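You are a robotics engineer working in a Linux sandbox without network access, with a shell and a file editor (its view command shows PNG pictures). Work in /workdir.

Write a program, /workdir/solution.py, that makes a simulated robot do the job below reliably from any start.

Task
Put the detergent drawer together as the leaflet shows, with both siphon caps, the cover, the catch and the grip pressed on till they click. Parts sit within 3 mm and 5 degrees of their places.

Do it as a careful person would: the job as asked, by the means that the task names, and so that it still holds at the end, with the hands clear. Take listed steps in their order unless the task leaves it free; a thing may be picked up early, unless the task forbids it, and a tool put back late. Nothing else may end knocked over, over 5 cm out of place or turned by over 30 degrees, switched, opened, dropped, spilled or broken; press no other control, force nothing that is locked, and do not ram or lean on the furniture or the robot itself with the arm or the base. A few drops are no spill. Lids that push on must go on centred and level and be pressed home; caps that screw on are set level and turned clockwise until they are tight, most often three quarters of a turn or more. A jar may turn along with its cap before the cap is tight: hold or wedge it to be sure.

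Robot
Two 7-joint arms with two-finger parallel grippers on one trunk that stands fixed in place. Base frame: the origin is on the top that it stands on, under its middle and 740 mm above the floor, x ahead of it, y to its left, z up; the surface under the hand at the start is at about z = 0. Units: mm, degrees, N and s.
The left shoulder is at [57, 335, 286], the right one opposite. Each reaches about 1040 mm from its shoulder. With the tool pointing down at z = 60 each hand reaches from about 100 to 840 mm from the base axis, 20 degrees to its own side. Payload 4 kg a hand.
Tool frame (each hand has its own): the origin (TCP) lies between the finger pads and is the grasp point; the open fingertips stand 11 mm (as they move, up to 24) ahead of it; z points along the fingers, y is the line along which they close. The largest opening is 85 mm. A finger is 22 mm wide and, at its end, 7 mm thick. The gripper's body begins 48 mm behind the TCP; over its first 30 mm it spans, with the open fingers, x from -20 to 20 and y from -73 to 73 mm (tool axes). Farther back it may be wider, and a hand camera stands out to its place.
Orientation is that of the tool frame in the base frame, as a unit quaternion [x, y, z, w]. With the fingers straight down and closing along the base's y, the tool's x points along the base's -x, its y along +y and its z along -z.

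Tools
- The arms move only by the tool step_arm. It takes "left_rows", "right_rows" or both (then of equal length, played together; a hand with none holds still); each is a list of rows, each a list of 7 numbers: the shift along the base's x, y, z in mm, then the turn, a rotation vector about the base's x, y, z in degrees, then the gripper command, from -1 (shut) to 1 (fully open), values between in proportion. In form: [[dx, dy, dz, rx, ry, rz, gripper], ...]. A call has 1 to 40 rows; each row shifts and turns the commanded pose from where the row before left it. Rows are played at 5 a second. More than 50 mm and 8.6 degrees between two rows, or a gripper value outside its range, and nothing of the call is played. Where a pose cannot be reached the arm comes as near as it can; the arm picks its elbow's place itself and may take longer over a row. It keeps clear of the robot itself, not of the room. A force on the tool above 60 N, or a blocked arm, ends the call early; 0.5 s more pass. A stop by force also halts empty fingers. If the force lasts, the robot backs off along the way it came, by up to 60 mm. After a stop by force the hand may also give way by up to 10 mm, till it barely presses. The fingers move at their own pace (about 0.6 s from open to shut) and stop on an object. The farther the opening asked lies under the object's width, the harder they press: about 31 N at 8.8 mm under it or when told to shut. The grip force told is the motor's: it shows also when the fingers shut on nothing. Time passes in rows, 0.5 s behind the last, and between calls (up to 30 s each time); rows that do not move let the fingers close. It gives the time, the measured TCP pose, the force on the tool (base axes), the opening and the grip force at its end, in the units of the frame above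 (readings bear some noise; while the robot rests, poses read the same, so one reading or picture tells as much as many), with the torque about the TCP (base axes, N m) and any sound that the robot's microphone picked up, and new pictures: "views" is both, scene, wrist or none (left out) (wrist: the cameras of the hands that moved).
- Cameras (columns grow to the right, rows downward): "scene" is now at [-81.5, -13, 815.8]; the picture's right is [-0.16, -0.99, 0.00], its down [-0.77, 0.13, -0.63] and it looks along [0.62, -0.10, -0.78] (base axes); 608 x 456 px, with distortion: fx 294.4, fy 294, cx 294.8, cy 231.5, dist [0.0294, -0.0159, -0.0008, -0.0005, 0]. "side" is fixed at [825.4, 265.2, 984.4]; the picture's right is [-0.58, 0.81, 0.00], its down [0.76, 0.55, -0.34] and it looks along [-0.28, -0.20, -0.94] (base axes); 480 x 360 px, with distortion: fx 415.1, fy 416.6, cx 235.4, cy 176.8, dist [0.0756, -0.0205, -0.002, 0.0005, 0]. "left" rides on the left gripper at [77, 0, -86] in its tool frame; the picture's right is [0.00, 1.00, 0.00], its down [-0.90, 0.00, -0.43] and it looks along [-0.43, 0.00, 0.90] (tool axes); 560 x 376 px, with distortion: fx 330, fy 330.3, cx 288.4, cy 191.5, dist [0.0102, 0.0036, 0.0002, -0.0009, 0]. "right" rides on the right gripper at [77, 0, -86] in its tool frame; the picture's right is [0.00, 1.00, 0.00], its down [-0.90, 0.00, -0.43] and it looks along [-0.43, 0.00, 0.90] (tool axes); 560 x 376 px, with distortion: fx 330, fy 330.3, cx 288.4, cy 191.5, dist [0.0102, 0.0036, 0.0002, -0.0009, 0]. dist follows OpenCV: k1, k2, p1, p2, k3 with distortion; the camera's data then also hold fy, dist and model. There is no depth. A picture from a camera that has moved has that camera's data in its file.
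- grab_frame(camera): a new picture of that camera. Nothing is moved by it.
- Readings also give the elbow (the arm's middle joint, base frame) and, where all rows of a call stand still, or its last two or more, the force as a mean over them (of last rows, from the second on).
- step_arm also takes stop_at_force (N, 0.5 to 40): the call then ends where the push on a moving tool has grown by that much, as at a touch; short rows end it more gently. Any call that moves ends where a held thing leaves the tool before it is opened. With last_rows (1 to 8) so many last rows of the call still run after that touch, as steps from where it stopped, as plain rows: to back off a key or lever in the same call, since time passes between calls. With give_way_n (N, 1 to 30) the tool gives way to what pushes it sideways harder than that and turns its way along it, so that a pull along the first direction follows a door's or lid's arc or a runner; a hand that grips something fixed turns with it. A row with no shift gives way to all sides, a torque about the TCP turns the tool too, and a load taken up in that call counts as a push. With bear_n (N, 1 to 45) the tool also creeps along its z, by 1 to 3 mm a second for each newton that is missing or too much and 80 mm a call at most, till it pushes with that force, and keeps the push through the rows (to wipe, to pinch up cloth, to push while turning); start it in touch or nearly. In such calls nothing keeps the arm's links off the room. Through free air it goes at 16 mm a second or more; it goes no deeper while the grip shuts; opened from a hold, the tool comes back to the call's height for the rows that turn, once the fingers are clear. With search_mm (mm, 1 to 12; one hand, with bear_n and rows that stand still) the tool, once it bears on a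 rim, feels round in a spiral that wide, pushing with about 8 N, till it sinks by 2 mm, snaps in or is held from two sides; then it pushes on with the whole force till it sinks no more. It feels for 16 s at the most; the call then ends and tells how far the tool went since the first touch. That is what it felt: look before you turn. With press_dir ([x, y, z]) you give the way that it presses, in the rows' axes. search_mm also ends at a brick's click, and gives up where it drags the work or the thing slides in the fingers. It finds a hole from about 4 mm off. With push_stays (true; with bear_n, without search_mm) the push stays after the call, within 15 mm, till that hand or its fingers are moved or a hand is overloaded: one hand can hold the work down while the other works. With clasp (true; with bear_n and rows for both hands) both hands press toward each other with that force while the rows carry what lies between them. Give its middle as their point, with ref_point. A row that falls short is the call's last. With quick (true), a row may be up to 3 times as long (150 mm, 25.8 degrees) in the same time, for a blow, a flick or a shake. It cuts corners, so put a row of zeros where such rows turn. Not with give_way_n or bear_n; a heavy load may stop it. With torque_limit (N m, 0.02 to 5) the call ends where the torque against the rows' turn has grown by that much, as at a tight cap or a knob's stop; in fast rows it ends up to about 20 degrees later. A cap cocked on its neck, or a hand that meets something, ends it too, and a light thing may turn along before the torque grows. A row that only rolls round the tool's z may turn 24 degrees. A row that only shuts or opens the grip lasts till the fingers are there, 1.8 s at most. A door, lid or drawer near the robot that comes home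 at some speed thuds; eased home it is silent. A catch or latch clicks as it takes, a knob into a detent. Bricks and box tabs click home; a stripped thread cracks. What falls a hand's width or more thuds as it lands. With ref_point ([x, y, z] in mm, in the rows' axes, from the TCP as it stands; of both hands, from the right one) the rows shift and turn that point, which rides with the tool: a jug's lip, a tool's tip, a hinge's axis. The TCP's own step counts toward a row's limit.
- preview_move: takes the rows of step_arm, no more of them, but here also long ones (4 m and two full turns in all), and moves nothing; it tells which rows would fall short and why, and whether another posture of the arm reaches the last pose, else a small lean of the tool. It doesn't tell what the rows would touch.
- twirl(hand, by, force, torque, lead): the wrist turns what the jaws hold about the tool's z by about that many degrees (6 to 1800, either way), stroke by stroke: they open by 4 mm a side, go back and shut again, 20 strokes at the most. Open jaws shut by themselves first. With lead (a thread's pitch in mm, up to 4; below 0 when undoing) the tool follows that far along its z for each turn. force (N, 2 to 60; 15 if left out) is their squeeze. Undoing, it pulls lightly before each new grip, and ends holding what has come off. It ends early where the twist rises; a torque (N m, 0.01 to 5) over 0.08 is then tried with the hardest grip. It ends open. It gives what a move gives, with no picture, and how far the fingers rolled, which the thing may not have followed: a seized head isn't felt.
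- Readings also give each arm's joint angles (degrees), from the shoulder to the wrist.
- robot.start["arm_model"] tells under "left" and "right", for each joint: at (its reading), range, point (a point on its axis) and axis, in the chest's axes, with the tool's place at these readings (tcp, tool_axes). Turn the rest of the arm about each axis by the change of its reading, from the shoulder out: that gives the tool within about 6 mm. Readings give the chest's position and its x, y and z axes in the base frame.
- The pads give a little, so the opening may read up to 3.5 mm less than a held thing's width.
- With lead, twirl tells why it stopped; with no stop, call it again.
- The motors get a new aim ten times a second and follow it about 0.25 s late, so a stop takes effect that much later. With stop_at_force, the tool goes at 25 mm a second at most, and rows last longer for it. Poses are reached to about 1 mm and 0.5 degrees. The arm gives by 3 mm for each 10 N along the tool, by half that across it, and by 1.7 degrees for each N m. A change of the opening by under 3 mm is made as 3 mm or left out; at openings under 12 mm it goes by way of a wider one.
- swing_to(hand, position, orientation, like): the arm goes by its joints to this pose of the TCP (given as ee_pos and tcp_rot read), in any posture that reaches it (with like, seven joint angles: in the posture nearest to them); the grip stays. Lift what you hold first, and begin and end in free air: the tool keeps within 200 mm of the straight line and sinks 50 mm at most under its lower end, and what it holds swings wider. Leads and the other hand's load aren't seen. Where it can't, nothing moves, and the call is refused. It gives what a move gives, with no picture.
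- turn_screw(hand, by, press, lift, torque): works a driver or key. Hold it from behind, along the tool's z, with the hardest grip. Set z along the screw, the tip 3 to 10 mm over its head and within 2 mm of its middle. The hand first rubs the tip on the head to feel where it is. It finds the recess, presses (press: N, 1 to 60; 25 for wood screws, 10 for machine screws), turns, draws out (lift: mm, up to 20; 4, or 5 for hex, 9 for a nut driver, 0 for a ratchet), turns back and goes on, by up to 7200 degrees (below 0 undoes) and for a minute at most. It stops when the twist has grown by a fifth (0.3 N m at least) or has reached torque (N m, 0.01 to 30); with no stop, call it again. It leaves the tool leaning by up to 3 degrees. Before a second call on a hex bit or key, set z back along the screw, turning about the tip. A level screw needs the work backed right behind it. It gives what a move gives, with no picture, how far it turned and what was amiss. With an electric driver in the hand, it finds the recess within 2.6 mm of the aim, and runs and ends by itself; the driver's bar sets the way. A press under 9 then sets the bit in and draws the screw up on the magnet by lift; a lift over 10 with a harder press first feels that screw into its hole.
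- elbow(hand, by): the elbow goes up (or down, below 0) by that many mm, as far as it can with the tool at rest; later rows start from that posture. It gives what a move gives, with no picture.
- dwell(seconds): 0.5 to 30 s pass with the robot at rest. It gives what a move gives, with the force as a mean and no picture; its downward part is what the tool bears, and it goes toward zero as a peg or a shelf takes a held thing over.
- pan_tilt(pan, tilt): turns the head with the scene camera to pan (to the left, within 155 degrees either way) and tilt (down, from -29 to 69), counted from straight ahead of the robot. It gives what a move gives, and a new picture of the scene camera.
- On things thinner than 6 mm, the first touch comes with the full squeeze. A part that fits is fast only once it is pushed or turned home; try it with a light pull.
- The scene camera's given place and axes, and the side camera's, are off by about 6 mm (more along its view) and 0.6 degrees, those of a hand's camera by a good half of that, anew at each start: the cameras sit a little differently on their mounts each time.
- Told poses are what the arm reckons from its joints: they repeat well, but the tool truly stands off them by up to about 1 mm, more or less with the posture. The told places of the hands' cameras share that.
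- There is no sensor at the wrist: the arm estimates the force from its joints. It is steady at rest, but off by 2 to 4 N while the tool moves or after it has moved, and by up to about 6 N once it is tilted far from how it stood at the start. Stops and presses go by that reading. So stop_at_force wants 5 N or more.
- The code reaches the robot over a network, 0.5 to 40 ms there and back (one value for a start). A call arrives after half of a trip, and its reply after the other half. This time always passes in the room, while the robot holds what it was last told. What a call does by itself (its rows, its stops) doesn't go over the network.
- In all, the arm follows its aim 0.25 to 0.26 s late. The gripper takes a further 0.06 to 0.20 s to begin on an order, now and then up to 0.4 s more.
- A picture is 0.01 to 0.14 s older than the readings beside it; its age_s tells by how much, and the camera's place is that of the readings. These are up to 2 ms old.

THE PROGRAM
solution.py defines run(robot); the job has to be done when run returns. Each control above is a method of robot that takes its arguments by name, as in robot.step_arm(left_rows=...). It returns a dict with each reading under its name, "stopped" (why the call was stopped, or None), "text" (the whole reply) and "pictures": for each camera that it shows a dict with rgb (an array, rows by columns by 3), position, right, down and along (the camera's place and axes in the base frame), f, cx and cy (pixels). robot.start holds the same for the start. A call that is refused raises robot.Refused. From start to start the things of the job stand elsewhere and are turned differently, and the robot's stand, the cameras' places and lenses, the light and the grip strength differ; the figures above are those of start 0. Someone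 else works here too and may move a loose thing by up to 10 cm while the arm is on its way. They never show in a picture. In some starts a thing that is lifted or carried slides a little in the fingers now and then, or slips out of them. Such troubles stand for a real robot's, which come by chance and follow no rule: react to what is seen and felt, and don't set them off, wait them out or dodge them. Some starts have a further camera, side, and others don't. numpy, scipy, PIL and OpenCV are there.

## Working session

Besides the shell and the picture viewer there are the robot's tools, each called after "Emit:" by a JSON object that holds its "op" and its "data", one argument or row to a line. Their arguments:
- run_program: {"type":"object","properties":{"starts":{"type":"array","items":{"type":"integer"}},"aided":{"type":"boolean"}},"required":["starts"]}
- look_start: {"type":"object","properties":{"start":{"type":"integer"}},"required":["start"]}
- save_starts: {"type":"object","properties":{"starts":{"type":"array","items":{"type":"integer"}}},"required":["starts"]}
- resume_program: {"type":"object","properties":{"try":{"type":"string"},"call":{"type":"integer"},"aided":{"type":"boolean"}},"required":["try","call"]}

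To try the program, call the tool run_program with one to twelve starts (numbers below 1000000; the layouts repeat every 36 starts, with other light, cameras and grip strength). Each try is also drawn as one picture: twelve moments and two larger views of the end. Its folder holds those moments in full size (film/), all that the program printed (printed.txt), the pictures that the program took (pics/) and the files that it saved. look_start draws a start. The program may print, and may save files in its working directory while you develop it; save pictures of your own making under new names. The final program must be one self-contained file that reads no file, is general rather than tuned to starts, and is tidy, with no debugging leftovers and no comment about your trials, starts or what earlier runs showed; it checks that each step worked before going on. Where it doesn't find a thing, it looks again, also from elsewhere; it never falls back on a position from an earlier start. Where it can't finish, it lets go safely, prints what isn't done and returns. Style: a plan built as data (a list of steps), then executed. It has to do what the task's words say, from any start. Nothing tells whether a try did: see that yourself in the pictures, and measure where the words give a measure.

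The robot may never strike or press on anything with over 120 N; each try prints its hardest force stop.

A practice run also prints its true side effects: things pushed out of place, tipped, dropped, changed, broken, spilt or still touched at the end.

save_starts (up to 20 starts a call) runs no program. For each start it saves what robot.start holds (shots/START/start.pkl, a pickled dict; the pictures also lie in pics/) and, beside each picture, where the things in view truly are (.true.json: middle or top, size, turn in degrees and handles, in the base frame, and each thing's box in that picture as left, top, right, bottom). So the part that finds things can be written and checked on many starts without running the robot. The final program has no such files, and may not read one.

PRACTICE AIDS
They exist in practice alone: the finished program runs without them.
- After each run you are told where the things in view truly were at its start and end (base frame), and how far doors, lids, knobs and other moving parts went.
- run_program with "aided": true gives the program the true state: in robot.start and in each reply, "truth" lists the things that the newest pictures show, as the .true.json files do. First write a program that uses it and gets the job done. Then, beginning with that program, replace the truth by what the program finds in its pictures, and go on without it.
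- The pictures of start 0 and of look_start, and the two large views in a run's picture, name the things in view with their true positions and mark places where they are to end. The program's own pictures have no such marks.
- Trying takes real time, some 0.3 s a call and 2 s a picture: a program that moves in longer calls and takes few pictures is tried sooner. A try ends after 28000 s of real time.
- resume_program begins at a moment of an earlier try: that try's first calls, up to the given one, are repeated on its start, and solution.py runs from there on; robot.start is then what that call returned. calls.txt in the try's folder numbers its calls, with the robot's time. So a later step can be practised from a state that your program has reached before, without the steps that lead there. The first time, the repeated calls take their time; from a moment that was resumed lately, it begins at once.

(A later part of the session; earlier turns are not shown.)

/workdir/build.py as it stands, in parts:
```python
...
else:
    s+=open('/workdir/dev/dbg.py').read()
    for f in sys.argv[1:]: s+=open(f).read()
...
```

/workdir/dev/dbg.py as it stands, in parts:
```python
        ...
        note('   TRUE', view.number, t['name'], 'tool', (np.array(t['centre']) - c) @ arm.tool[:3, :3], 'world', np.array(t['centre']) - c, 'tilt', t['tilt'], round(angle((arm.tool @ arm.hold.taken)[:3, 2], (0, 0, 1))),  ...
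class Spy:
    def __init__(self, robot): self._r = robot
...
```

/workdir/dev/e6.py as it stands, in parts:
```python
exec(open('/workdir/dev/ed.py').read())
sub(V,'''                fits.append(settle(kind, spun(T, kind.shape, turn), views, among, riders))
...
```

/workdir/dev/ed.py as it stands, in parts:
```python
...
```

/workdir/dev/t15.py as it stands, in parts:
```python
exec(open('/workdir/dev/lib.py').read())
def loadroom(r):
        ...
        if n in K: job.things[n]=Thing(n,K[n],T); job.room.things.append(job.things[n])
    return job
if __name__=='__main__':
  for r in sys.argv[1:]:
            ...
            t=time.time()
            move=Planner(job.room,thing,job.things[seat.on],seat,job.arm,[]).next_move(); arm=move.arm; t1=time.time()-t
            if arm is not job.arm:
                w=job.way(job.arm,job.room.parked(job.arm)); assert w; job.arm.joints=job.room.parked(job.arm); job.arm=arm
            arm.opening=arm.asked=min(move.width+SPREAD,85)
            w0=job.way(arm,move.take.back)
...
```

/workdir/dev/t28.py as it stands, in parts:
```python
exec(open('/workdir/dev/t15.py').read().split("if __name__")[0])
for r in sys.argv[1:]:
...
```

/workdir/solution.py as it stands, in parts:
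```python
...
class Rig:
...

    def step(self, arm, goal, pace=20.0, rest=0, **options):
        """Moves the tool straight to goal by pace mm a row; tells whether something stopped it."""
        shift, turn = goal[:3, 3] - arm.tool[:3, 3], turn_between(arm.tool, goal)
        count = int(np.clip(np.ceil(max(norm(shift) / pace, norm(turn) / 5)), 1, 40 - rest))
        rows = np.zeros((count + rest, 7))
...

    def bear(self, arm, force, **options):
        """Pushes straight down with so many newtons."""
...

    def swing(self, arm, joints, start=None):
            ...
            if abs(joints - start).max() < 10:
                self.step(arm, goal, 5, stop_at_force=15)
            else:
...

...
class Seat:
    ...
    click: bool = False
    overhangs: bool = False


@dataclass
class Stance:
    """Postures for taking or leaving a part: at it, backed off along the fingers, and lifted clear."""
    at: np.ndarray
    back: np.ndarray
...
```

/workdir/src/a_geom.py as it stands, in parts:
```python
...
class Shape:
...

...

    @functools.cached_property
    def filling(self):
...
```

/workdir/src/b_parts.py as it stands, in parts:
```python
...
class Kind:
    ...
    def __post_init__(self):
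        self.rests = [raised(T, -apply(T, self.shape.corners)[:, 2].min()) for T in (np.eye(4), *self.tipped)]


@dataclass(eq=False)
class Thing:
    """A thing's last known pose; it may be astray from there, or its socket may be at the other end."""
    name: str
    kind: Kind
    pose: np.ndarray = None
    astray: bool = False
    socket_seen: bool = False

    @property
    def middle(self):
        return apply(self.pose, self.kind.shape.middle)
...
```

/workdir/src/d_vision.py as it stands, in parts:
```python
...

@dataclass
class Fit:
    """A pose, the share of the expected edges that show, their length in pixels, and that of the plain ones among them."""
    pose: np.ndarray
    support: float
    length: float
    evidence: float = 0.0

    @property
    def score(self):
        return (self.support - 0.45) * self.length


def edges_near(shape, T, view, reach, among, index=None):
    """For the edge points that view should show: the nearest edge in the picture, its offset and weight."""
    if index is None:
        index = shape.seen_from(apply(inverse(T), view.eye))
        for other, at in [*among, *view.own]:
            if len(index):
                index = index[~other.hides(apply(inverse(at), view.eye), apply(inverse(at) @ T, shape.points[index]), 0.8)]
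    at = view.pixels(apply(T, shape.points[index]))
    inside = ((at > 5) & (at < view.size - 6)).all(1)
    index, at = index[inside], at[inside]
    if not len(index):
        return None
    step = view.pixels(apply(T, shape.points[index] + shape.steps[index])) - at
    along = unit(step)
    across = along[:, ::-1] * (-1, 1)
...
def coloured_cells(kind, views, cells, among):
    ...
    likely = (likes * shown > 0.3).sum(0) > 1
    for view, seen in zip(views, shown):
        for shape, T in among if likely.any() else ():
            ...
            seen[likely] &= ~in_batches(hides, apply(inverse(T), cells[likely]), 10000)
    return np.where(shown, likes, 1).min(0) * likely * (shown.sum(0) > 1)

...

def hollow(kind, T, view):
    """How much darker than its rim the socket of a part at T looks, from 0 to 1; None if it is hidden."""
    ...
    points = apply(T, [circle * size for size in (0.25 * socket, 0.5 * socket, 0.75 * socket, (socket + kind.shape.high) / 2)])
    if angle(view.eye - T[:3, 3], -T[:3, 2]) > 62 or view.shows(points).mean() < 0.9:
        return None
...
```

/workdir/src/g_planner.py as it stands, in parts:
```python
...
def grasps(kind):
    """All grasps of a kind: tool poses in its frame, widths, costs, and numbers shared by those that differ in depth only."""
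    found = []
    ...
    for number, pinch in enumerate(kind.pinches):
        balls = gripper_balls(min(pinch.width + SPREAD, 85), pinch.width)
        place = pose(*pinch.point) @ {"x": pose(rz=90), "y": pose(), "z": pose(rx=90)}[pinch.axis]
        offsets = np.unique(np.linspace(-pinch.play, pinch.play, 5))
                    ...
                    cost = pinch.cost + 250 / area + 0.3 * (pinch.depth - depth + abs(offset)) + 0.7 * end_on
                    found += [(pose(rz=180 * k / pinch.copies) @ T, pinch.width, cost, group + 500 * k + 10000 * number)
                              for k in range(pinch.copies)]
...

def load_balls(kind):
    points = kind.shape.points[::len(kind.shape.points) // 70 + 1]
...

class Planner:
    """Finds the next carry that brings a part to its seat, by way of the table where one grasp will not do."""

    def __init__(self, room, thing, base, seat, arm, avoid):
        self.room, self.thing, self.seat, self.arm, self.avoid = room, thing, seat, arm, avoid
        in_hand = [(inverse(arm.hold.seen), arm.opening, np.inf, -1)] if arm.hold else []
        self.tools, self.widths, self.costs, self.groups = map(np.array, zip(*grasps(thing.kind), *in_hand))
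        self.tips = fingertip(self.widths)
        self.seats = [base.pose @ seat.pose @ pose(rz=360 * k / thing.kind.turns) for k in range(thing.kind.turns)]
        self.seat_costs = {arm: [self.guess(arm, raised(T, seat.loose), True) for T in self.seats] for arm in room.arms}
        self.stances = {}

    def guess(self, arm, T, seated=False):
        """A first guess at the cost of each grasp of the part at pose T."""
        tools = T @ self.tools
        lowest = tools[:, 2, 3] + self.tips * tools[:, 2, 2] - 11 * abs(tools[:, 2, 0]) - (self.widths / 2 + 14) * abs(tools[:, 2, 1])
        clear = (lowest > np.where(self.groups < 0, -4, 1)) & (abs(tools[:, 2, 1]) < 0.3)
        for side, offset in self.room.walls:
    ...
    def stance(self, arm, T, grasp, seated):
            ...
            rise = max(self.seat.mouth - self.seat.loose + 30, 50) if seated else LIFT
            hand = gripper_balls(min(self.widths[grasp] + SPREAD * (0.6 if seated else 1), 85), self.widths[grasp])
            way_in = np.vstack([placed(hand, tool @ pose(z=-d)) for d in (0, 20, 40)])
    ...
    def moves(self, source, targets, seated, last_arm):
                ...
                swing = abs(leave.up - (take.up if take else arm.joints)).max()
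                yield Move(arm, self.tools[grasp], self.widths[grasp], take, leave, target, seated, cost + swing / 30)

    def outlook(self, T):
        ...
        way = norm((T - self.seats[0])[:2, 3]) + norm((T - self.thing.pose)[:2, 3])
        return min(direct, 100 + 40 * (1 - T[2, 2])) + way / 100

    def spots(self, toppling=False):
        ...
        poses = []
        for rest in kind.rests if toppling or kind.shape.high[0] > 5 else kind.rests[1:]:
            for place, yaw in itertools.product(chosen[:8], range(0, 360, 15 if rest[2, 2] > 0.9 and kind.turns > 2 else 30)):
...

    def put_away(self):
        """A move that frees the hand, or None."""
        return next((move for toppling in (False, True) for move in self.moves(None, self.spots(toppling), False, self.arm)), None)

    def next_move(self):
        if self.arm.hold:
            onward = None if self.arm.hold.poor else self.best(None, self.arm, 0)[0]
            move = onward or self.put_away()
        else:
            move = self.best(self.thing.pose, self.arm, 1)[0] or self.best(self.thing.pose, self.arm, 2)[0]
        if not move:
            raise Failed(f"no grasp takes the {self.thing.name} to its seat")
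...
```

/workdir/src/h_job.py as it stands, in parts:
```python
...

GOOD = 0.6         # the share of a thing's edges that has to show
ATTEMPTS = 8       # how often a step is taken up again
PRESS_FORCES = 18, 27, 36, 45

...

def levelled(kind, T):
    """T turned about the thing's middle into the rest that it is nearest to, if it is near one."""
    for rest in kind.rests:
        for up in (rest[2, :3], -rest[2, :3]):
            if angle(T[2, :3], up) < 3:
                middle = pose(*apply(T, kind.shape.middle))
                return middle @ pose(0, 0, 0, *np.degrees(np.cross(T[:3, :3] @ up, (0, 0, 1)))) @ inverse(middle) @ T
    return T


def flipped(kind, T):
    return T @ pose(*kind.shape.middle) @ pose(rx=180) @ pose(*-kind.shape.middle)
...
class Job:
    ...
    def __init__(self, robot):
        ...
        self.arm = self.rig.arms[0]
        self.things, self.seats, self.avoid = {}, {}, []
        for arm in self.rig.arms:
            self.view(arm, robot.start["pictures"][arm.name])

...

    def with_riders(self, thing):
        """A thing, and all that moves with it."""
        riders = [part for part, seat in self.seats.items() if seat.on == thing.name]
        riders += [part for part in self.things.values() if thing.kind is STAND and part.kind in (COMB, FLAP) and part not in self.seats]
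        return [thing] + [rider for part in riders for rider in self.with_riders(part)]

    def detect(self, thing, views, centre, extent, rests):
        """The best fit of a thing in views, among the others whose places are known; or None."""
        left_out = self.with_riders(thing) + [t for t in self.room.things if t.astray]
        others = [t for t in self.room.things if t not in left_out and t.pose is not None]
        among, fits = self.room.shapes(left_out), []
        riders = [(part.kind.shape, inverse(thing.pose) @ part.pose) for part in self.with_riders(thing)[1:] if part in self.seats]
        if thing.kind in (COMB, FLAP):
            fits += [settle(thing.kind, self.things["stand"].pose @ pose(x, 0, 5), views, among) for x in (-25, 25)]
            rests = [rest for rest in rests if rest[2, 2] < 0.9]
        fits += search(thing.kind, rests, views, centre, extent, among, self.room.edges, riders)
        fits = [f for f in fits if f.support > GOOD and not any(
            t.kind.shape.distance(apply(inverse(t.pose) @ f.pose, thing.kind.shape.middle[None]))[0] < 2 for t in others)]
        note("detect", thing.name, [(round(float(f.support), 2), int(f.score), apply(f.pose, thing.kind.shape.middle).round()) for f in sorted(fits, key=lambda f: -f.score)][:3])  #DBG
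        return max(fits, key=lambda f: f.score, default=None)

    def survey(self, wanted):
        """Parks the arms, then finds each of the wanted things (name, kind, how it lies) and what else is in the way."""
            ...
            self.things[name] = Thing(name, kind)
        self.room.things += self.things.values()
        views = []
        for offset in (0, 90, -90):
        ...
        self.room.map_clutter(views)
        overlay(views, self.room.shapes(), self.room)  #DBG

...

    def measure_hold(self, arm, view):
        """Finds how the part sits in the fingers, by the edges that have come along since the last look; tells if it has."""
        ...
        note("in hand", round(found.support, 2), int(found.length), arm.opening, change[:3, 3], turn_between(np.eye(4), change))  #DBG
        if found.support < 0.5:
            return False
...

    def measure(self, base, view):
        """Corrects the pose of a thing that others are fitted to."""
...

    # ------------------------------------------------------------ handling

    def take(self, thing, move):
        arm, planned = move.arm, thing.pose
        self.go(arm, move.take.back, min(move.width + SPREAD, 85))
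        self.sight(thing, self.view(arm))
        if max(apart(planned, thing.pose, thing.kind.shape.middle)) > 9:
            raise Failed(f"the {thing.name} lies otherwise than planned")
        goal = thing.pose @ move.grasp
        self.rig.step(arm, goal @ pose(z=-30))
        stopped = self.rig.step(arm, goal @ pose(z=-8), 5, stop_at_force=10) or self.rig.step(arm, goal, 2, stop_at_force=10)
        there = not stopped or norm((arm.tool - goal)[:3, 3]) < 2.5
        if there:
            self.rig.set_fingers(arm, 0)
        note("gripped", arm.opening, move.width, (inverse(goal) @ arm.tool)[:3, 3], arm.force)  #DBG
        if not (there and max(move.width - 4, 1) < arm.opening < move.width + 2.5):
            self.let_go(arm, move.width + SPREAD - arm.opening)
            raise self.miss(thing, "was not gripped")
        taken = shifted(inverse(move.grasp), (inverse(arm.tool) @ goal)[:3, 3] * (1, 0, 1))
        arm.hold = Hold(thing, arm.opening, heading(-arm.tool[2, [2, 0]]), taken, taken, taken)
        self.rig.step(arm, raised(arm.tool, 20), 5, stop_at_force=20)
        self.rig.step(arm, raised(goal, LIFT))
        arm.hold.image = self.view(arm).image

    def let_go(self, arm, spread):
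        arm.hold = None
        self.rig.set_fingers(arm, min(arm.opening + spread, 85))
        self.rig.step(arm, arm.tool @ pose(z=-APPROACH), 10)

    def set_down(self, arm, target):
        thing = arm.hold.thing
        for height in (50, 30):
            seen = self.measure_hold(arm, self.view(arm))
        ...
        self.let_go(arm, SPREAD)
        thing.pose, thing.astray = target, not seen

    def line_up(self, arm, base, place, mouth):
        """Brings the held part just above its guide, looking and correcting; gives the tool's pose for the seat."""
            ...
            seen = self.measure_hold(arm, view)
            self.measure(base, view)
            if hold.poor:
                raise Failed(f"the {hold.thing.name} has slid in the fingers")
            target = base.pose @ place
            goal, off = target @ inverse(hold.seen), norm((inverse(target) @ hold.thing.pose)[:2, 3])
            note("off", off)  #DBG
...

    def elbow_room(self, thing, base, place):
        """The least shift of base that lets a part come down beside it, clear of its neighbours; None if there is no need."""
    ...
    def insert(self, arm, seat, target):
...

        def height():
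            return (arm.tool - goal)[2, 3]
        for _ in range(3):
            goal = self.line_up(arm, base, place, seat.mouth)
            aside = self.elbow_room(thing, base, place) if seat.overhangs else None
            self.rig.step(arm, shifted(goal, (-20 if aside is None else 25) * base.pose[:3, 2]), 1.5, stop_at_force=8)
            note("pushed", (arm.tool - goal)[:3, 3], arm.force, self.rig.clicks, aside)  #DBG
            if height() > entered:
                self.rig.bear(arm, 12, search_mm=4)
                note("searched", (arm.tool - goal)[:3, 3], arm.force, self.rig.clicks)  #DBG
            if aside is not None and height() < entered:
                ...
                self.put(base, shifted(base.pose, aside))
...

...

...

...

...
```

```bash
cd /workdir && cat > /tmp/e5.py <<'EOF'
exec(open('/workdir/dev/ed.py').read())
# ---- vision: one helper for what is hidden
sub(V,'''def edges_near(''','''def hidden(among, eye, points, margin=0.0):
    """Which points the shapes in among, at their poses, hide from eye."""
    mask = np.zeros(len(points), bool)
    for shape, T in among:
        mask |= shape.hides(apply(inverse(T), eye), apply(inverse(T), points), margin)
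    return mask


def edges_near(''')
between(V,"        for other, at in [*among, *view.own]:","    at = view.pixels(apply(T, shape.points[index]))\n    inside",
"        index = index[~hidden([*among, *view.own], view.eye, apply(T, shape.points[index]), 0.8)]\n")
between(V,"    for view, seen in zip(views, shown):","    return np.where(shown, likes",'''    for view, seen in zip(views, shown) if likely.any() else ():
        seen[likely] &= ~in_batches(functools.partial(hidden, among, view.eye, margin=0.5), cells[likely], 10000)
''')
sub(V,"def hollow(kind, T, view):","def hollow(kind, T, view, among):")
sub(V,"or view.shows(points).mean() < 0.9:","or view.shows(points).mean() < 0.9 or hidden(among, view.eye, points[1]).any():")

# ---- parts
between(B,"class Thing:","    name: str",'''class Thing:
    """A thing's last known pose.

    It may be astray from there, have tumbled in among others, or have its socket at the other end; misses counts
    how often it has had to be looked for since it was last gripped.
    """
''')
sub(B,"    astray: bool = False\n    socket_seen: bool = False\n","    astray: bool = False\n    tumbled: bool = False\n    socket_seen: bool = False\n    misses: int = 0\n")
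sub(B,'''        self.rests = [raised(T, -apply(T, self.shape.corners)[:, 2].min()) for T in (np.eye(4), *self.tipped)]
''','''        self.rests = [self.grounded(T) for T in (np.eye(4), *self.tipped)]

    def grounded(self, T):
        """T lowered till the thing touches the table."""
        return raised(T, -apply(T, self.shape.corners)[:, 2].min())
''')

# ---- planner
between(G,"@dataclass\nclass Move:","@functools.cache",'''@dataclass
class Grasp:
    """The tool's pose in a part's frame, the width that the fingers close on, and how far they are open before.

    The grasps of one group differ in depth only.
    """
    tool: np.ndarray
    width: float
    opening: float
    cost: float
    group: int
    makeshift: bool = False


@dataclass
class Move:
    """One carry of a part.  Without take, the part is in the hand already."""
    arm: Arm
    grasp: Grasp
    take: Stance
    leave: Stance
    target: np.ndarray
    seated: bool
    cost: float


''')
sub(G,'''    """All grasps of a kind: tool poses in its frame, widths, costs, and numbers shared by those that differ in depth only."""''','''    """All grasps that the pinches of a kind allow."""''')
sub(G,"        balls = gripper_balls(min(pinch.width + SPREAD, 85), pinch.width)\n","        opening = min(pinch.width + SPREAD, 85)\n        balls = gripper_balls(opening, pinch.width)\n")
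sub(G,"found += [(pose(rz=180 * k / pinch.copies) @ T, pinch.width, cost,","found += [Grasp(pose(rz=180 * k / pinch.copies) @ T, pinch.width, opening, cost,")
sub(G,'''def load_balls(''','''def makeshift_grasps(thing, room, seed):
    """Grasps of a part just as it lies, however crowded: the fingers close across it wherever they can get to."""
    shape, random, found = thing.kind.shape, np.random.default_rng(seed), []
    filling, volume = apply(thing.pose, shape.filling[0]), shape.filling[1]
    for group in range(12000):
        down = random.normal((0, 0, -1), random.choice((0.04, 0.15, 0.5)))
        axes = (thing.pose[:3, 2], unit(np.cross(thing.pose[:3, 2], down))) if thing.kind.turns > 2 else thing.pose[:3, :3].T
        skew = random.normal(0, random.choice((0.01, 0.2)), 3) * (1, 1, 0.3)
        across = unit(random.choice(axes) + skew) * random.choice((-1, 1))
        down = unit(down - (down @ across) * across)
        tip = pose(*random.choice(filling))
        tip[:3, :3] = np.c_[np.cross(across, down), across, down]
        tip = tip @ pose(random.uniform(-9, 9), 0, random.uniform(0, 5))
        x, y, z = apply(inverse(tip), filling).T
        y = y[(abs(x) < 11) & (abs(z + 15) < 15)]
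        if down[2] > -0.5 or len(y) < 8 or np.ptp(y) > 76 or (area := len(y) * volume / np.ptp(y)) < 25:
            continue
        width, spread = np.ptp(y) + 0.5, random.choice((7, 9, SPREAD))
        tool = tip @ pose(0, (y.min() + y.max()) / 2, -fingertip(width))
        balls = placed(gripper_balls(min(width + spread, 85), width), tool)
        if (shape.distance(apply(inverse(thing.pose), balls[:, :3])) - balls[:, 3]).min() > 1:
            gap = min(room.gap(balls, [thing]), (balls @ (0, 0, 1, -1)).min() + 1, 7)
            lever = norm(np.cross(filling.mean(0) - tip[:3, 3], across))
            cost = 1000 / area + lever / 4 + 30 * norm(skew) + (SPREAD - spread) - 4 * gap
            found += [Grasp(inverse(thing.pose) @ tool, width, min(width + spread, 85), cost, group, True)] * bool(gap > 1.5)
    return sorted(found, key=lambda grasp: grasp.cost)[:150]


def load_balls(''')
between(G,"class Planner:","    def guess(",'''class Planner:
    """Finds the next carry that brings a part to its seat by one of the choices of grasp, if need be by way of the table."""

    def __init__(self, room, thing, choices, body, seat, arm, avoid):
        self.room, self.thing, self.seat, self.arm, self.avoid = room, thing, seat, arm, avoid
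        self.grasps = choices + ([Grasp(inverse(arm.hold.seen), arm.opening, min(arm.opening + SPREAD, 85), np.inf, -1, True)] if arm.hold else [])
        self.tools, self.widths, self.costs, self.groups, self.makeshift = (
            np.array([getattr(grasp, name) for grasp in self.grasps]) for name in ("tool", "width", "cost", "group", "makeshift"))
        self.tips = fingertip(self.widths)
        self.seats = [body.pose @ seat.pose @ pose(rz=360 * k / thing.kind.turns) for k in range(thing.kind.turns)]
        self.seat_costs = {arm: [self.guess(arm, raised(T, seat.loose), True) for T in self.seats] for arm in room.arms}
        self.stances = {}

''')
sub(G,"        clear = (lowest > np.where(self.groups < 0, -4, 1)) & (abs(tools[:, 2, 1]) < 0.3)","        clear = np.where(self.makeshift, lowest > -4, (lowest > 1) & (abs(tools[:, 2, 1]) < 0.3))")
sub(G,"            hand = gripper_balls(min(self.widths[grasp] + SPREAD * (0.6 if seated else 1), 85), self.widths[grasp])",
"            hand = gripper_balls(min(self.widths[grasp] + 0.6 * SPREAD, 85) if seated else self.grasps[grasp].opening, self.widths[grasp])")
sub(G,"yield Move(arm, self.tools[grasp], self.widths[grasp], take,","yield Move(arm, self.grasps[grasp], take,")
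sub(G,"        return min(direct, 100 + 40 * (1 - T[2, 2])) + way / 100","        return (0 if self.makeshift.all() else min(direct, 100 + 40 * (1 - T[2, 2]))) + way / 100")
sub(G,"        for rest in kind.rests if toppling or kind.shape.high[0] > 5 else kind.rests[1:]:",
"        for rest in [*kind.rests, kind.grounded(self.thing.pose)] if toppling else kind.rests[kind in (COMB, FLAP):]:")
between(G,"    def put_away(self):",None,'''    def put_away(self):
        """A move that takes the part, from the hand or from where it lies, to any free spot; or None."""
        source = None if self.arm.hold else self.thing.pose
        return next((move for toppling in (False, True) for move in self.moves(source, self.spots(toppling), False, self.arm)), None)

    def next_move(self):
        """The move to make now, or None."""
        if self.arm.hold:
            return (None if self.arm.hold.poor else self.best(None, self.arm, 0)[0]) or self.put_away()
        return self.best(self.thing.pose, self.arm, 1)[0] or self.best(self.thing.pose, self.arm, 2)[0]
''')

# ---- job
between(H,"def levelled(","def flipped(",'''def levelled(kind, T):
    """T turned about the thing's middle into the rest that it is nearest to; None if it is near none."""
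    for rest in kind.rests:
        for up in (rest[2, :3], -rest[2, :3]) if kind.socket else (rest[2, :3],):
            if angle(T[2, :3], up) < 4:
                middle = pose(*apply(T, kind.shape.middle))
                return middle @ pose(0, 0, 0, *np.degrees(np.cross(T[:3, :3] @ up, (0, 0, 1)))) @ inverse(middle) @ T
    return None


''')
EOF
python /tmp/e5.py; grep -n "levelled" src/*.py
```

```text
src/h_job.py:18:def levelled(kind, T):
src/h_job.py:188:                    thing.pose = found and levelled(kind, found.pose)
src/h_job.py:211:                self.put(thing, levelled(thing.kind, found.pose))
src/h_job.py:238:        thing.pose = levelled(thing.kind, found.pose)
```

```bash
cd /workdir && cat > /tmp/e6.py <<'EOF'
exec(open('/workdir/dev/ed.py').read())
old=open('/workdir/bak/src_06/h_job.py').read()
between(H,"def levelled(","def flipped(",old[old.index("def levelled("):old.index("def flipped(")])
sub(H,"        self.things, self.seats, self.avoid = {}, {}, []\n","        self.things, self.seats, self.avoid = {}, {}, []\n        self.body = None\n")
between(H,"    def with_riders(","    def survey(",'''    def with_riders(self, thing):
        """A thing, and all that moves with it."""
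        if thing.kind is STAND:
            return [thing] + [part for part in self.things.values() if part.kind in (COMB, FLAP) and part not in self.seats]
        return [thing, *self.seats] if thing is self.body else [thing]

    def detect(self, thing, views, centre, extent, rests):
        """The best fit of a thing at rest in views, among the others whose places are known; or None."""
        left_out = self.with_riders(thing) + [t for t in self.room.things if t.astray]
        others = [t for t in self.room.things if t not in left_out and t.pose is not None]
        among, fits = self.room.shapes(left_out), []
        riders = [(part.kind.shape, seat.pose) for part, seat in self.seats.items() if thing is self.body]
        if thing.kind in (COMB, FLAP):
            fits += [settle(thing.kind, self.things["stand"].pose @ pose(x, 0, 5), views, among) for x in (-25, 25)]
            rests = [rest for rest in rests if rest[2, 2] < 0.9]
        fits += search(thing.kind, rests, views, centre, extent, among, self.room.edges, riders)
        fits = [f for f in fits if f.support > GOOD and not any(
            t.kind.shape.distance(apply(inverse(t.pose) @ f.pose, thing.kind.shape.middle[None]))[0] < 2 for t in others)]
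        note("detect", thing.name, [(round(float(f.support), 2), int(f.score), apply(f.pose, thing.kind.shape.middle).round()) for f in sorted(fits, key=lambda f: -f.score)][:3])  #DBG
        return max(fits, key=lambda f: f.score, default=None)

''')
sub(H,"        self.room.things += self.things.values()\n        views = []","        self.room.things += self.things.values()\n        self.body, views = self.things[\"body\"], []")
between(H,"        overlay(views, self.room.shapes(), self.room)  #DBG","    def measure_hold(",'''        self.sight(self.body, self.look_down(self.body.middle, 300))
        overlay(views, self.room.shapes(), self.room)  #DBG

    def find_resting(self, thing, views, extent):
        """The fit of a thing that rests on the table or in the stand, or None."""
        if thing.kind in (COMB, FLAP):
            stand = self.things["stand"]
            found = self.detect(stand, views, stand.middle * (1, 1, 0), 130, STAND.rests)
            stand.pose = found.pose if found and found.support > 0.8 else stand.pose
        found = self.detect(thing, views, thing.middle * (1, 1, 0), extent, thing.kind.rests)
        overlay(views, [(thing.kind.shape, found.pose)] if found else [])  #DBG
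        return found

    def find_tumbled(self, thing, centre):
        """The fit of a part that lies anyhow near centre, from views on all sides; or None."""
        views, target = [], np.r_[centre[:2], 30]
        for azimuth, lean in ((0, 0), (0, 22), (120, 22), (240, 22)):
            with contextlib.suppress(Failed):
                views.append(self.look_at(target, [240, 300], [direction(azimuth + aside, lean) for aside in (0, 30, -30)], 85))
                self.shows_body(views[-1])
        if len(views) < 2:
            return None
        resting = self.find_resting(thing, views, 200)
        fits = search_tumbled(thing.kind, views, target, self.room.shapes([thing]), [thing.pose])
        note("tumbled", [(round(float(f.support), 2), int(f.score), apply(f.pose, thing.kind.shape.middle).round(), round(angle(f.pose[:3, 2], (0, 0, 1)))) for f in fits])  #DBG
        tell(thing, target, self.room)  #DBG
        found = max((f for f in fits if f.support > FAIR), key=lambda f: f.score, default=None)
        thing.tumbled = bool(found) and not (resting and resting.score > 0.75 * found.score)
        overlay(views, [(thing.kind.shape, found.pose)] if thing.tumbled else [])  #DBG
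        return found if thing.tumbled else resting

    def relocate(self, thing):
        """Finds a thing that is no longer where it was: near by, among others, then anywhere."""
        near = [lambda: self.find_resting(thing, [self.view(self.arm)], 130),
                lambda: self.find_resting(thing, [self.look_down(thing.middle * (1, 1, 0), 330)], 220)]
        among = [functools.partial(self.find_tumbled, thing, t.middle) for t in (thing, self.body) if thing is not self.body]
        anywhere = [lambda offset=offset: self.find_resting(thing, self.scan(offset), 700) for offset in (0, 90)]
        thing.misses, thing.tumbled = thing.misses + 1, False
        for look in near * (thing.misses < 2) + among[:1] + anywhere[:1] + among[1:] + anywhere[1:]:
            with contextlib.suppress(Failed):
                if found := look():
                    self.put(thing, found.pose if thing.tumbled else levelled(thing.kind, found.pose))
                    thing.astray = thing.socket_seen = False
                    return
        raise Failed(f"the {thing.name} is nowhere to be seen")

    def put(self, thing, T):
        """Notes where a thing is, and with the body all that has been fitted to it."""
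        thing.pose = T
        for part, seat in self.seats.items():
            part.pose = self.body.pose @ seat.pose

    def miss(self, thing, why="is not where it was"):
        """Notes that a thing has to be looked for; gives the failure."""
        thing.astray = True
        return Failed(f"the {thing.name} {why}")

    def sight(self, thing, view):
        """Corrects the pose of a thing at rest, and tells its sides or ends apart where the view shows them."""
        kind, among = thing.kind, self.room.shapes([thing])
        found = settle(kind, thing.pose, [view], among)
        note("sight", thing.name, round(found.support, 2), int(found.length), (found.pose - thing.pose)[:3, 3], turn_between(thing.pose, found.pose))  #DBG
        if kind.turns == 1:
            turned = settle(kind, spun(thing.pose, kind.shape, 180), [view], among)
            note("  turned", turned.support, int(turned.length))  #DBG
            found = turned if turned.support > found.support + 0.04 else found
        overlay([view], [(kind.shape, found.pose)])  #DBG
        if found.support < GOOD:
            raise self.miss(thing)
        self.put(thing, levelled(kind, found.pose))
        for T in (thing.pose, flipped(kind, thing.pose)) * bool(kind.socket):
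            darkness = hollow(kind, T, view, among)
            if darkness is not None:
                note("hole", darkness)  #DBG
                thing.pose, thing.socket_seen = T if darkness > 0.25 else flipped(kind, T), True

    def find_socket(self, thing):
        """Looks at an end of a part that lies on its side, to tell which one has the socket; tells if it could."""
        directions, among = [], self.room.shapes([thing])
        for (lean, aside), end in itertools.product(((45, 0), (36, 0), (45, 25), (45, -25)), (thing.pose, flipped(thing.kind, thing.pose))):
            along = direction(heading(end[:3, 2]) + aside, lean)
            directions += [along] * (not hidden(among, thing.middle - 170 * along, end[None, :3, 3], 4)[0])
        try:
            view = self.look_at(thing.middle, [150, 190], directions)
        except Failed:
            return False
        self.sight(thing, view)
        return thing.socket_seen

''')
between(H,"    def measure(self","    # ------------------------------------------------------------ handling",'''    def shows_body(self, view):
        """Corrects the body's pose, if view shows it near where it was."""
        body, shape = self.body, BODY.shape
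        found = fit_widely(shape, body.pose, view, (3, 3, 1.5, 0.4, 0.4, 2), body.pose @ pose(*shape.middle), ON_TABLE, self.room.shapes([body]))
        note("measure", round(found.support, 2), int(found.length), (found.pose - body.pose)[:3, 3], turn_between(body.pose, found.pose))  #DBG
        overlay([view], [(shape, found.pose)] + [(a.hold.thing.kind.shape, a.hold.thing.pose) for a in self.rig.arms if a.hold])  #DBG
        if found.support < GOOD or found.length < 300:
            return False
        self.put(body, found.pose)
        body.misses = 0
        return True

    def measure_body(self, view):
        if not self.shows_body(view):
            raise self.miss(self.body)

''')
between(H,"    def take(self","    def let_go(",'''    def take(self, thing, move):
        arm, grasp, planned = move.arm, move.grasp, thing.pose
        self.go(arm, move.take.back, grasp.opening)
        if not (thing.tumbled or grasp.makeshift):
            self.sight(thing, self.view(arm))
        if max(apart(planned, thing.pose, thing.kind.shape.middle)) > 9:
            raise Failed(f"the {thing.name} lies otherwise than planned")
        goal = thing.pose @ grasp.tool
        stopped = (self.rig.step(arm, goal @ pose(z=-30), *(3, 10) if thing.tumbled else ())
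                   or self.rig.step(arm, goal @ pose(z=-8), 5, 10) or self.rig.step(arm, goal, 2, 10))
        there = not stopped or norm((arm.tool - goal)[:3, 3]) < 2.5
        if there:
            self.rig.set_fingers(arm, 0)
        note("gripped", arm.opening, grasp.width, (inverse(goal) @ arm.tool)[:3, 3], arm.force)  #DBG
        least, most = (2, grasp.opening - 2) if grasp.makeshift else (max(grasp.width - 4, 1), grasp.width + 2.5)
        if not (there and least < arm.opening < most):
            self.let_go(arm, grasp.opening - arm.opening)
            raise self.miss(thing, "was not gripped")
        taken = shifted(inverse(grasp.tool), (inverse(arm.tool) @ goal)[:3, 3] * (1, 0, 1))
        arm.hold = Hold(thing, arm.opening, heading(-arm.tool[2, [2, 0]]), taken, taken, taken, poor=grasp.makeshift)
        self.rig.step(arm, raised(arm.tool, 20), 5, 20)
        self.rig.step(arm, raised(goal, LIFT), *(5, 20) if thing.tumbled else ())
        thing.misses, thing.tumbled = 0, False
        arm.hold.image = self.view(arm).image

''')
sub(H,"        thing.pose, thing.astray = target, not seen\n","        thing.pose, thing.astray = target, poor or not seen\n")
sub(H,"        thing = arm.hold.thing\n        for height in (50, 30):","        thing, poor = arm.hold.thing, arm.hold.poor\n        for height in (50, 30):")
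sub(H,"def line_up(self, arm, base, place, mouth):","def line_up(self, arm, place, mouth):")
sub(H,"            self.measure(base, view)\n            if hold.poor:","            self.measure_body(view)\n            if hold.poor:")
sub(H,"            target = base.pose @ place\n","            target = self.body.pose @ place\n")
between(H,"    def elbow_room(","        def height():",'''    def elbow_room(self, thing, place):
        """The least shift of the body that lets a part come down beside it, clear of its neighbours; None if there is no need."""
        def gap(kind, T, shift):
            balls = np.insert(kind.shape.points, 3, 0, 1)
            return self.room.gap(placed(balls, shifted(self.body.pose @ T, shift)), [thing, *self.with_riders(self.body)])

        for shift in sorted(itertools.product(range(-28, 29, 4), range(-28, 29, 4), [0]), key=lambda s: np.hypot(s[0], 1.5 * s[1])):
            shift = self.body.pose[:3, :3] @ shift
            if gap(thing.kind, place, shift) > 6 and gap(BODY, pose(), shift) > min(gap(BODY, pose(), 0) - 1, 4):
                return shift if shift.any() else None
        return None

    def insert(self, arm, seat, target):
        """Lowers the held part into its guide, feeling for it where it stands on the rim, and lets go.

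        Where the part would come down on a neighbour, it draws the body aside once it is in its guide.
        """
        thing, place = arm.hold.thing, inverse(self.body.pose) @ target

''')
s=open(H).read()
for a,b in (("self.line_up(arm, base, place, seat.mouth)","self.line_up(arm, place, seat.mouth)"),("self.elbow_room(thing, base, place)","self.elbow_room(thing, place)"),
  ("* base.pose[:3, 2]","* self.body.pose[:3, 2]"),("self.put(base, shifted(base.pose, aside))","self.put(self.body, shifted(self.body.pose, aside))"),
  ("self.put(base, base.pose)","self.put(self.body, self.body.pose)"),("> entered","> seat.entered"),("< entered","< seat.entered"),
  ("self.measure(self.things[self.seats[thing].on], self.view(arm))","self.measure_body(self.view(arm))"),
  ("        base = self.things[self.seats[thing].on]\n",""),("self.measure(base, view)","self.measure_body(view)"),("found.support > 0.7 and shift","found.support > FAIR and shift")):
    assert a in s,a; s=s.replace(a,b)
import re
s=re.sub(r", stop_at_force=(\d+)\)",r", \1)",s)
open(H,'w').write(s)
sub(H,"GOOD = 0.6         # the share of a thing's edges that has to show\n","GOOD = 0.6         # the share of a thing's edges that has to show\nFAIR = 0.5         # the same for a part in the hand or in the body\n")
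sub(H,"found.support < 0.5:","found.support < FAIR:")
sub(G,"    overhangs: bool = False\n",'''    overhangs: bool = False

    @property
    def entered(self):
        """The height below which the part is in its guide."""
        return max(self.mouth - 10, self.mouth / 2 + 0.75)
''')
between(E,"    def step(self","        shift, turn",'''    def step(self, arm, goal, pace=20.0, touch=None):
        """Moves the tool straight to goal by pace mm a row, or till it meets a push of touch N; tells whether it was stopped."""
''')
between(E,"        count = int(np.clip(","    def bear(",'''        count = int(np.clip(np.ceil(max(norm(shift) / pace, norm(turn) / 5)), 1, 40))
        rows = [[*(shift / count).tolist(), *(turn / count).tolist(), float(arm.asked / 42.5 - 1)]] * count
        return bool(self.call("step_arm", **{arm.name + "_rows": rows}, **({"stop_at_force": touch} if touch else {}))["stopped"])

''')
sub(E,"self.step(arm, goal, 5, stop_at_force=15)","self.step(arm, goal, 5, 15)")
between(H,"    def carry(self","    def press_home(",'''    def height_in_guide(self, thing, seat):
        """How high a loose part stands in its guide; None if it is not in it."""
        for turn in np.arange(0, 360, 360 / thing.kind.turns):
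            for T in (thing.pose, flipped(thing.kind, thing.pose)) if thing.kind.socket else (thing.pose,):
                local = inverse(self.body.pose @ seat.pose @ pose(rz=turn)) @ T
                if norm(local[:2, 3]) < 3 and -3 < local[2, 3] < seat.entered and norm(turn_between(pose(), local)) < 10:
                    return local[2, 3]
        return None

    def next_move(self, thing, seat):
        """The next carry of a part; one that lies badly is first taken anyhow to a free spot."""
        def planner(choices):
            return Planner(self.room, thing, choices, self.body, seat, self.arm, self.avoid)

        known = self.arm.hold or thing.socket_seen or not thing.kind.socket
        known = known or not thing.tumbled and (abs(thing.pose[2, 2]) > 0.7 or self.find_socket(thing))
        move = known and planner(grasps(thing.kind)).next_move()
        if not move and not self.arm.hold and (choices := makeshift_grasps(thing, self.room, len(self.avoid) + thing.misses)):
            move = planner(choices).put_away()
        if not move:
            why = f"no grasp takes the {thing.name} to its seat"
            raise Failed(why) if self.arm.hold else self.miss(thing, "cannot be gripped as it lies")
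        note("MOVE", thing.name, move.arm.name, round(tilt(thing.pose @ move.grasp.tool)), round(tilt(move.target @ move.grasp.tool)), move.grasp.width, move.grasp.opening, move.grasp.makeshift, move.seated, move.target[:3, 3])  #DBG
        return move

    def carry(self, thing, seat):
        """Takes a part one move nearer to its seat; gives the height at which it was let go there."""
        move = self.next_move(thing, seat)
        if move.take:
            self.take(thing, move)
        self.go(move.arm, move.leave.up)
        return self.insert(move.arm, seat, move.target) if move.seated else self.set_down(move.arm, move.target)

''')
sub(H,'''            why = f"no grasp takes the {thing.name} to its seat"
            raise Failed(why) if self.arm.hold else self.miss(thing, "cannot be gripped as it lies")''',
'''            raise Failed(f"the {thing.name} can be put nowhere") if self.arm.hold else self.miss(thing, "cannot be gripped as it lies")''')
between(H,"    def mount(self","    def clear_hands(",'''    def mount(self, name, seat):
        """Brings a part to its seat and presses it home."""
        thing, clicks, height, refusals = self.things[name], self.rig.clicks, 0, 0
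        self.avoid = []
        for attempt in range(ATTEMPTS):
            try:
                if attempt:
                    self.back_off()
                for _ in range(5):
                    for other in self.things.values():
                        if other.astray:
                            self.relocate(other)
                    if thing.tumbled and refusals < 2 and (height := self.height_in_guide(thing, seat)) is not None:
                        thing.tumbled, self.seats[thing] = False, seat
                        self.put(self.body, self.body.pose)
                    if thing in self.seats:
                        break
                    height = self.carry(thing, seat)
                else:
                    raise Failed(f"the {name} has not got to its seat")
                if self.press_home(thing, height, clicks):
                    return
                del self.seats[thing]
                thing.misses, refusals = thing.misses + 1, refusals + 1
                raise self.miss(thing, "is not home")
            except Failed as failure:
                note("TROUBLE", failure)  #DBG
                if attempt == ATTEMPTS - 1:
                    raise

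''')
sub(H,'''                    thing = self.arm.hold.thing
                    self.arm.hold.poor = True
                    move = Planner(self.room, thing, thing, Seat(thing.name, pose(), 0, 0), self.arm, self.avoid).next_move()
                    self.go(move.arm, move.leave.up)
                    self.set_down(move.arm, move.target)
''','''                    self.arm.hold.poor = True
                    self.carry(self.arm.hold.thing, Seat(pose(), 0, 0))
''')
sub(H,"ATTEMPTS = 8 ","ATTEMPTS = 9 ")
sub('/workdir/dev/dbg.py',"class Spy:",'''def tell(thing, target, room):
    pickle.dump(dict(name=thing.name, pose=thing.pose, target=target, things=[(t.name, t.pose) for t in room.things], last=_D['pics']), open(f"tumbled{_D['pics']:03d}.pkl", 'wb'))
    for t in _D.get('truth') or []:
        if thing.name.split()[-1] in t['name'] and 'centre' in t: note('   TRUE', t['name'], t['centre'], t['tilt'], t['yaw'])
class Spy:''')
s=open('/workdir/dev/lib.py').read(); open('/workdir/dev/lib.py','w').write(s+"def tell(*a): pass\n")
s=open('/workdir/dev/t15.py').read()
s=s.replace("    return job\n","    job.body=job.things['body']\n    return job\n").replace("Planner(job.room,thing,job.things[seat.on],seat,job.arm,[])","Planner(job.room,thing,grasps(thing.kind),job.body,seat,job.arm,[])").replace("min(move.width+SPREAD,85)","move.grasp.opening").replace("move.width","move.grasp.width").replace("inverse(move.grasp)","inverse(move.grasp.tool)")
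open('/workdir/dev/t15.py','w').write(s)
EOF
python /tmp/e6.py && python build.py && python -m pyflakes solution.py 2>/dev/null | head; python dev/t15.py 20.30 | cut -c1-150; grep -n "stop_at_force" src/*.py | cut -c1-120
```

```text
1937 lines
powder comb left True legs 2 3 zmax 182.0 ends [784.  88. 153.] [632.  97. 153.] len 173.0 dq 60.0 1.1 0.3
liquid flap left True legs 1 3 zmax 182.0 ends [737.  96. 153.] [573. 193. 153.] len 206.0 dq 61.0 1.0 0.1
first siphon cap left False legs 3 6 zmax 115.0 ends [683. -42. 102.] [656. -56. 115.] len 33.0 dq 153.0 8.2 0.1
first siphon cap left True legs 2 2 zmax 118.0 ends [673. -55. 118.] [589.  47. 112.] len 132.0 dq 39.0 0.3 0.1
second siphon cap left True legs 3 6 zmax 140.0 ends [744. -54. 100.] [553. 106. 115.] len 265.0 dq 146.0 4.8 0.2
softener cover left True legs 2 2 zmax 130.0 ends [ 586. -107.  108.] [574.  71. 130.] len 179.0 dq 27.0 0.9 0.1
release catch left True legs 4 2 zmax 120.0 ends [ 298. -149.  103.] [513. 171. 120.] len 385.0 dq 49.0 2.3 0.2
front panel left True legs 2 3 zmax 160.0 ends [243.  87. 154.] [500. 251. 160.] len 305.0 dq 145.0 4.1 0.2
grip left True legs 1 3 zmax 150.0 ends [ 415. -122.  102.] [500. 251. 150.] len 386.0 dq 42.0 0.7 0.2
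src/e_rig.py:79:        return bool(self.call("step_arm", **{arm.name + "_rows": rows}, **({"stop_at_force": touch} if t
```

```bash
cd /workdir && cat > /tmp/e7.py <<'EOF'
exec(open('/workdir/dev/ed.py').read())
between(H,"                    if thing.tumbled and refusals < 2","                    height = self.carry(thing, seat)",'''                    if thing in self.seats:
                        break
                    if not self.arm.hold and refusals < 2 and (height := self.height_in_guide(thing, seat)) is not None:
                        thing.tumbled, self.seats[thing] = False, seat
                        self.put(self.body, self.body.pose)
                        break
''')
EOF
python /tmp/e7.py; cat > dev/drop.py <<'EOF'
_insert = Job.insert
def _dropping(self, arm, seat, target):
    if 'rng' not in _D:
        _D['rng'] = np.random.default_rng(int(abs(self.rig.robot.start['left_joint angles'][0]) * 10 + abs(self.body.pose[0, 3])))
        _D['drop'] = list(_D['rng'].choice([s[1] for s in PLAN[1:-1]], 3, replace=False))
    thing, rng = arm.hold.thing, _D['rng']
    if thing.name not in _D['drop']: return _insert(self, arm, seat, target)
    _D['drop'].remove(thing.name)
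    off = self.body.pose[:3, :3] @ (rng.uniform(-45, 45), rng.uniform(-35, 35), 0) + (0, 0, 10 + 45 * (thing.kind is COVER))
    self.rig.step(arm, raised(arm.tool, off[2] + 15))
    self.rig.step(arm, pose(*(arm.tool[:3, 3] + off * (1, 1, 0)), *rng.normal(0, 6, 3)) @ pose(*-arm.tool[:3, 3]) @ arm.tool)
    note('DROP', thing.name, apply(inverse(self.body.pose), thing.middle))
    arm.hold = None; thing.astray = True
    self.rig.set_fingers(arm, min(arm.opening + 20, 85))
    self.rig.call('dwell', seconds=1)
    raise Failed(f"the {thing.name} was dropped for a test")
Job.insert = _dropping
EOF
cat > dev/t30.py <<'EOF'
exec(open('/workdir/dev/t15.py').read().split("if __name__")[0])
job=loadroom('20.17')
for arm in job.rig.arms: arm.joints=job.room.parked(arm); arm.tool=arm.chain.forward(arm.joints)[0]
th=job.things['release catch']; print(th.pose[:3,3])
t=time.time(); ch=makeshift_grasps(th,job.room,0); print(len(ch),time.time()-t)
for g in ch[:6]:
    T=th.pose@g.tool; print(round(g.cost,1),round(g.width,1),round(g.opening,1),T[:3,2],T[:3,1],[reach_cost(a,T[None]) for a in job.rig.arms])
P=Planner(job.room,th,grasps(CATCH),job.body,PLAN[6][2],job.arm,[])
for arm in job.rig.arms:
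    c=P.guess(arm,th.pose)+P.costs; o=np.argsort(c)[:np.isfinite(c).sum()]; print(arm.name,arm.chain.shoulder,len(o)); n=0
    for g in o[np.sort(np.unique(P.groups[o],return_index=True)[1])]:
        tool=th.pose@P.tools[g]; hand=gripper_balls(38,24); gap=job.room.gap(np.vstack([placed(hand,tool@pose(z=-d)) for d in (0,20,40)]),[th])
        if gap>1.5:
            qs=[arm.chain.posture(tool,s) for s in (0,20,-20,40,-40,60,-60)]; n+=1
            if n<12: print(round(c[g],1),tool[:3,2],round(gap,1),[q is not None and (round(arm.chain.ease(q)),round(job.room.arm_gap(arm,q,hand,[th]))) for q in qs],round(job.room.gap(placed(hand,raised(tool,75)),[th])), bool(P.stance(arm,th.pose,g,False)))
    print(n)
EOF
python dev/t30.py | cut -c1-220; python - <<'EOF'
import cv2
a=cv2.imread('/workdir/runs/020_start17/pics/000_scene.png'); import os
b=cv2.imread('/workdir/runs/020_start17/film.png'); print(b.shape, os.listdir('/workdir/runs/020_start17/film')[:20])
EOF
```

```text
[60.15 49.81  0.04]
2 9.424898386001587
13.4 24.4 33.4 [ 0.01 -0.33 -0.94] [ 0.94 -0.32  0.12] [array([inf]), array([0.])]
34.8 18.9 32.9 [-0.04 -0.39 -0.92] [ 0.99 -0.11 -0.  ] [array([inf]), array([0.])]
left [ 59.9 330.2 286. ] 1900
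22.5 [-0.84 -0.22 -0.5 ] 2.8 [(-1, 4), (9, 3), (8, 4), (18, 2), (22, 1), (2, -1), (22, -2)] -15 False
1
right [  59.9 -329.8  286. ] 2442
22.5 [-0.84 -0.22 -0.5 ] 2.8 [(14, 3), (27, 4), (3, 1), (43, 1), (-5, 0), (42, -19), (-3, -7)] -15 False
1
(1000, 1280, 3) ['03_99s.png', '02_83s.png', '11_526s.png', '05_156s.png', '07_245s.png', '00_0s.png', '08_307s.png', '09_363s.png', '06_207s.png', '01_32s.png', '10_452s.png', '04_131s.png']
```

```bash
cd /workdir && cat > /tmp/v.py <<'EOF'
exec(open('/workdir/dev/lib.py').read())
ims=[]
for n in (2,3):
    v=runview('20.17',n); sh=Shape(*TRUNK.shape.solids[:2],spacing=4); ims.append(draw(v,[(sh,pose())],f=1.6,crop=False))
import os
for s in (17,34):
  for c in ('side','scene'):
    if os.path.exists(f'runs/020_start{s}/pics/000_{c}.png'):
        p=loadpic(f'020_start{s}','000_'+c); v=View(p,camera_pose(p)); ims.append(draw(v,[(sh,pose())],f=1.5,crop=False))
cv2.imwrite('pics/a.png',tile(ims[:4],1850))
EOF
python /tmp/v.py
```

```text
(no output)
```

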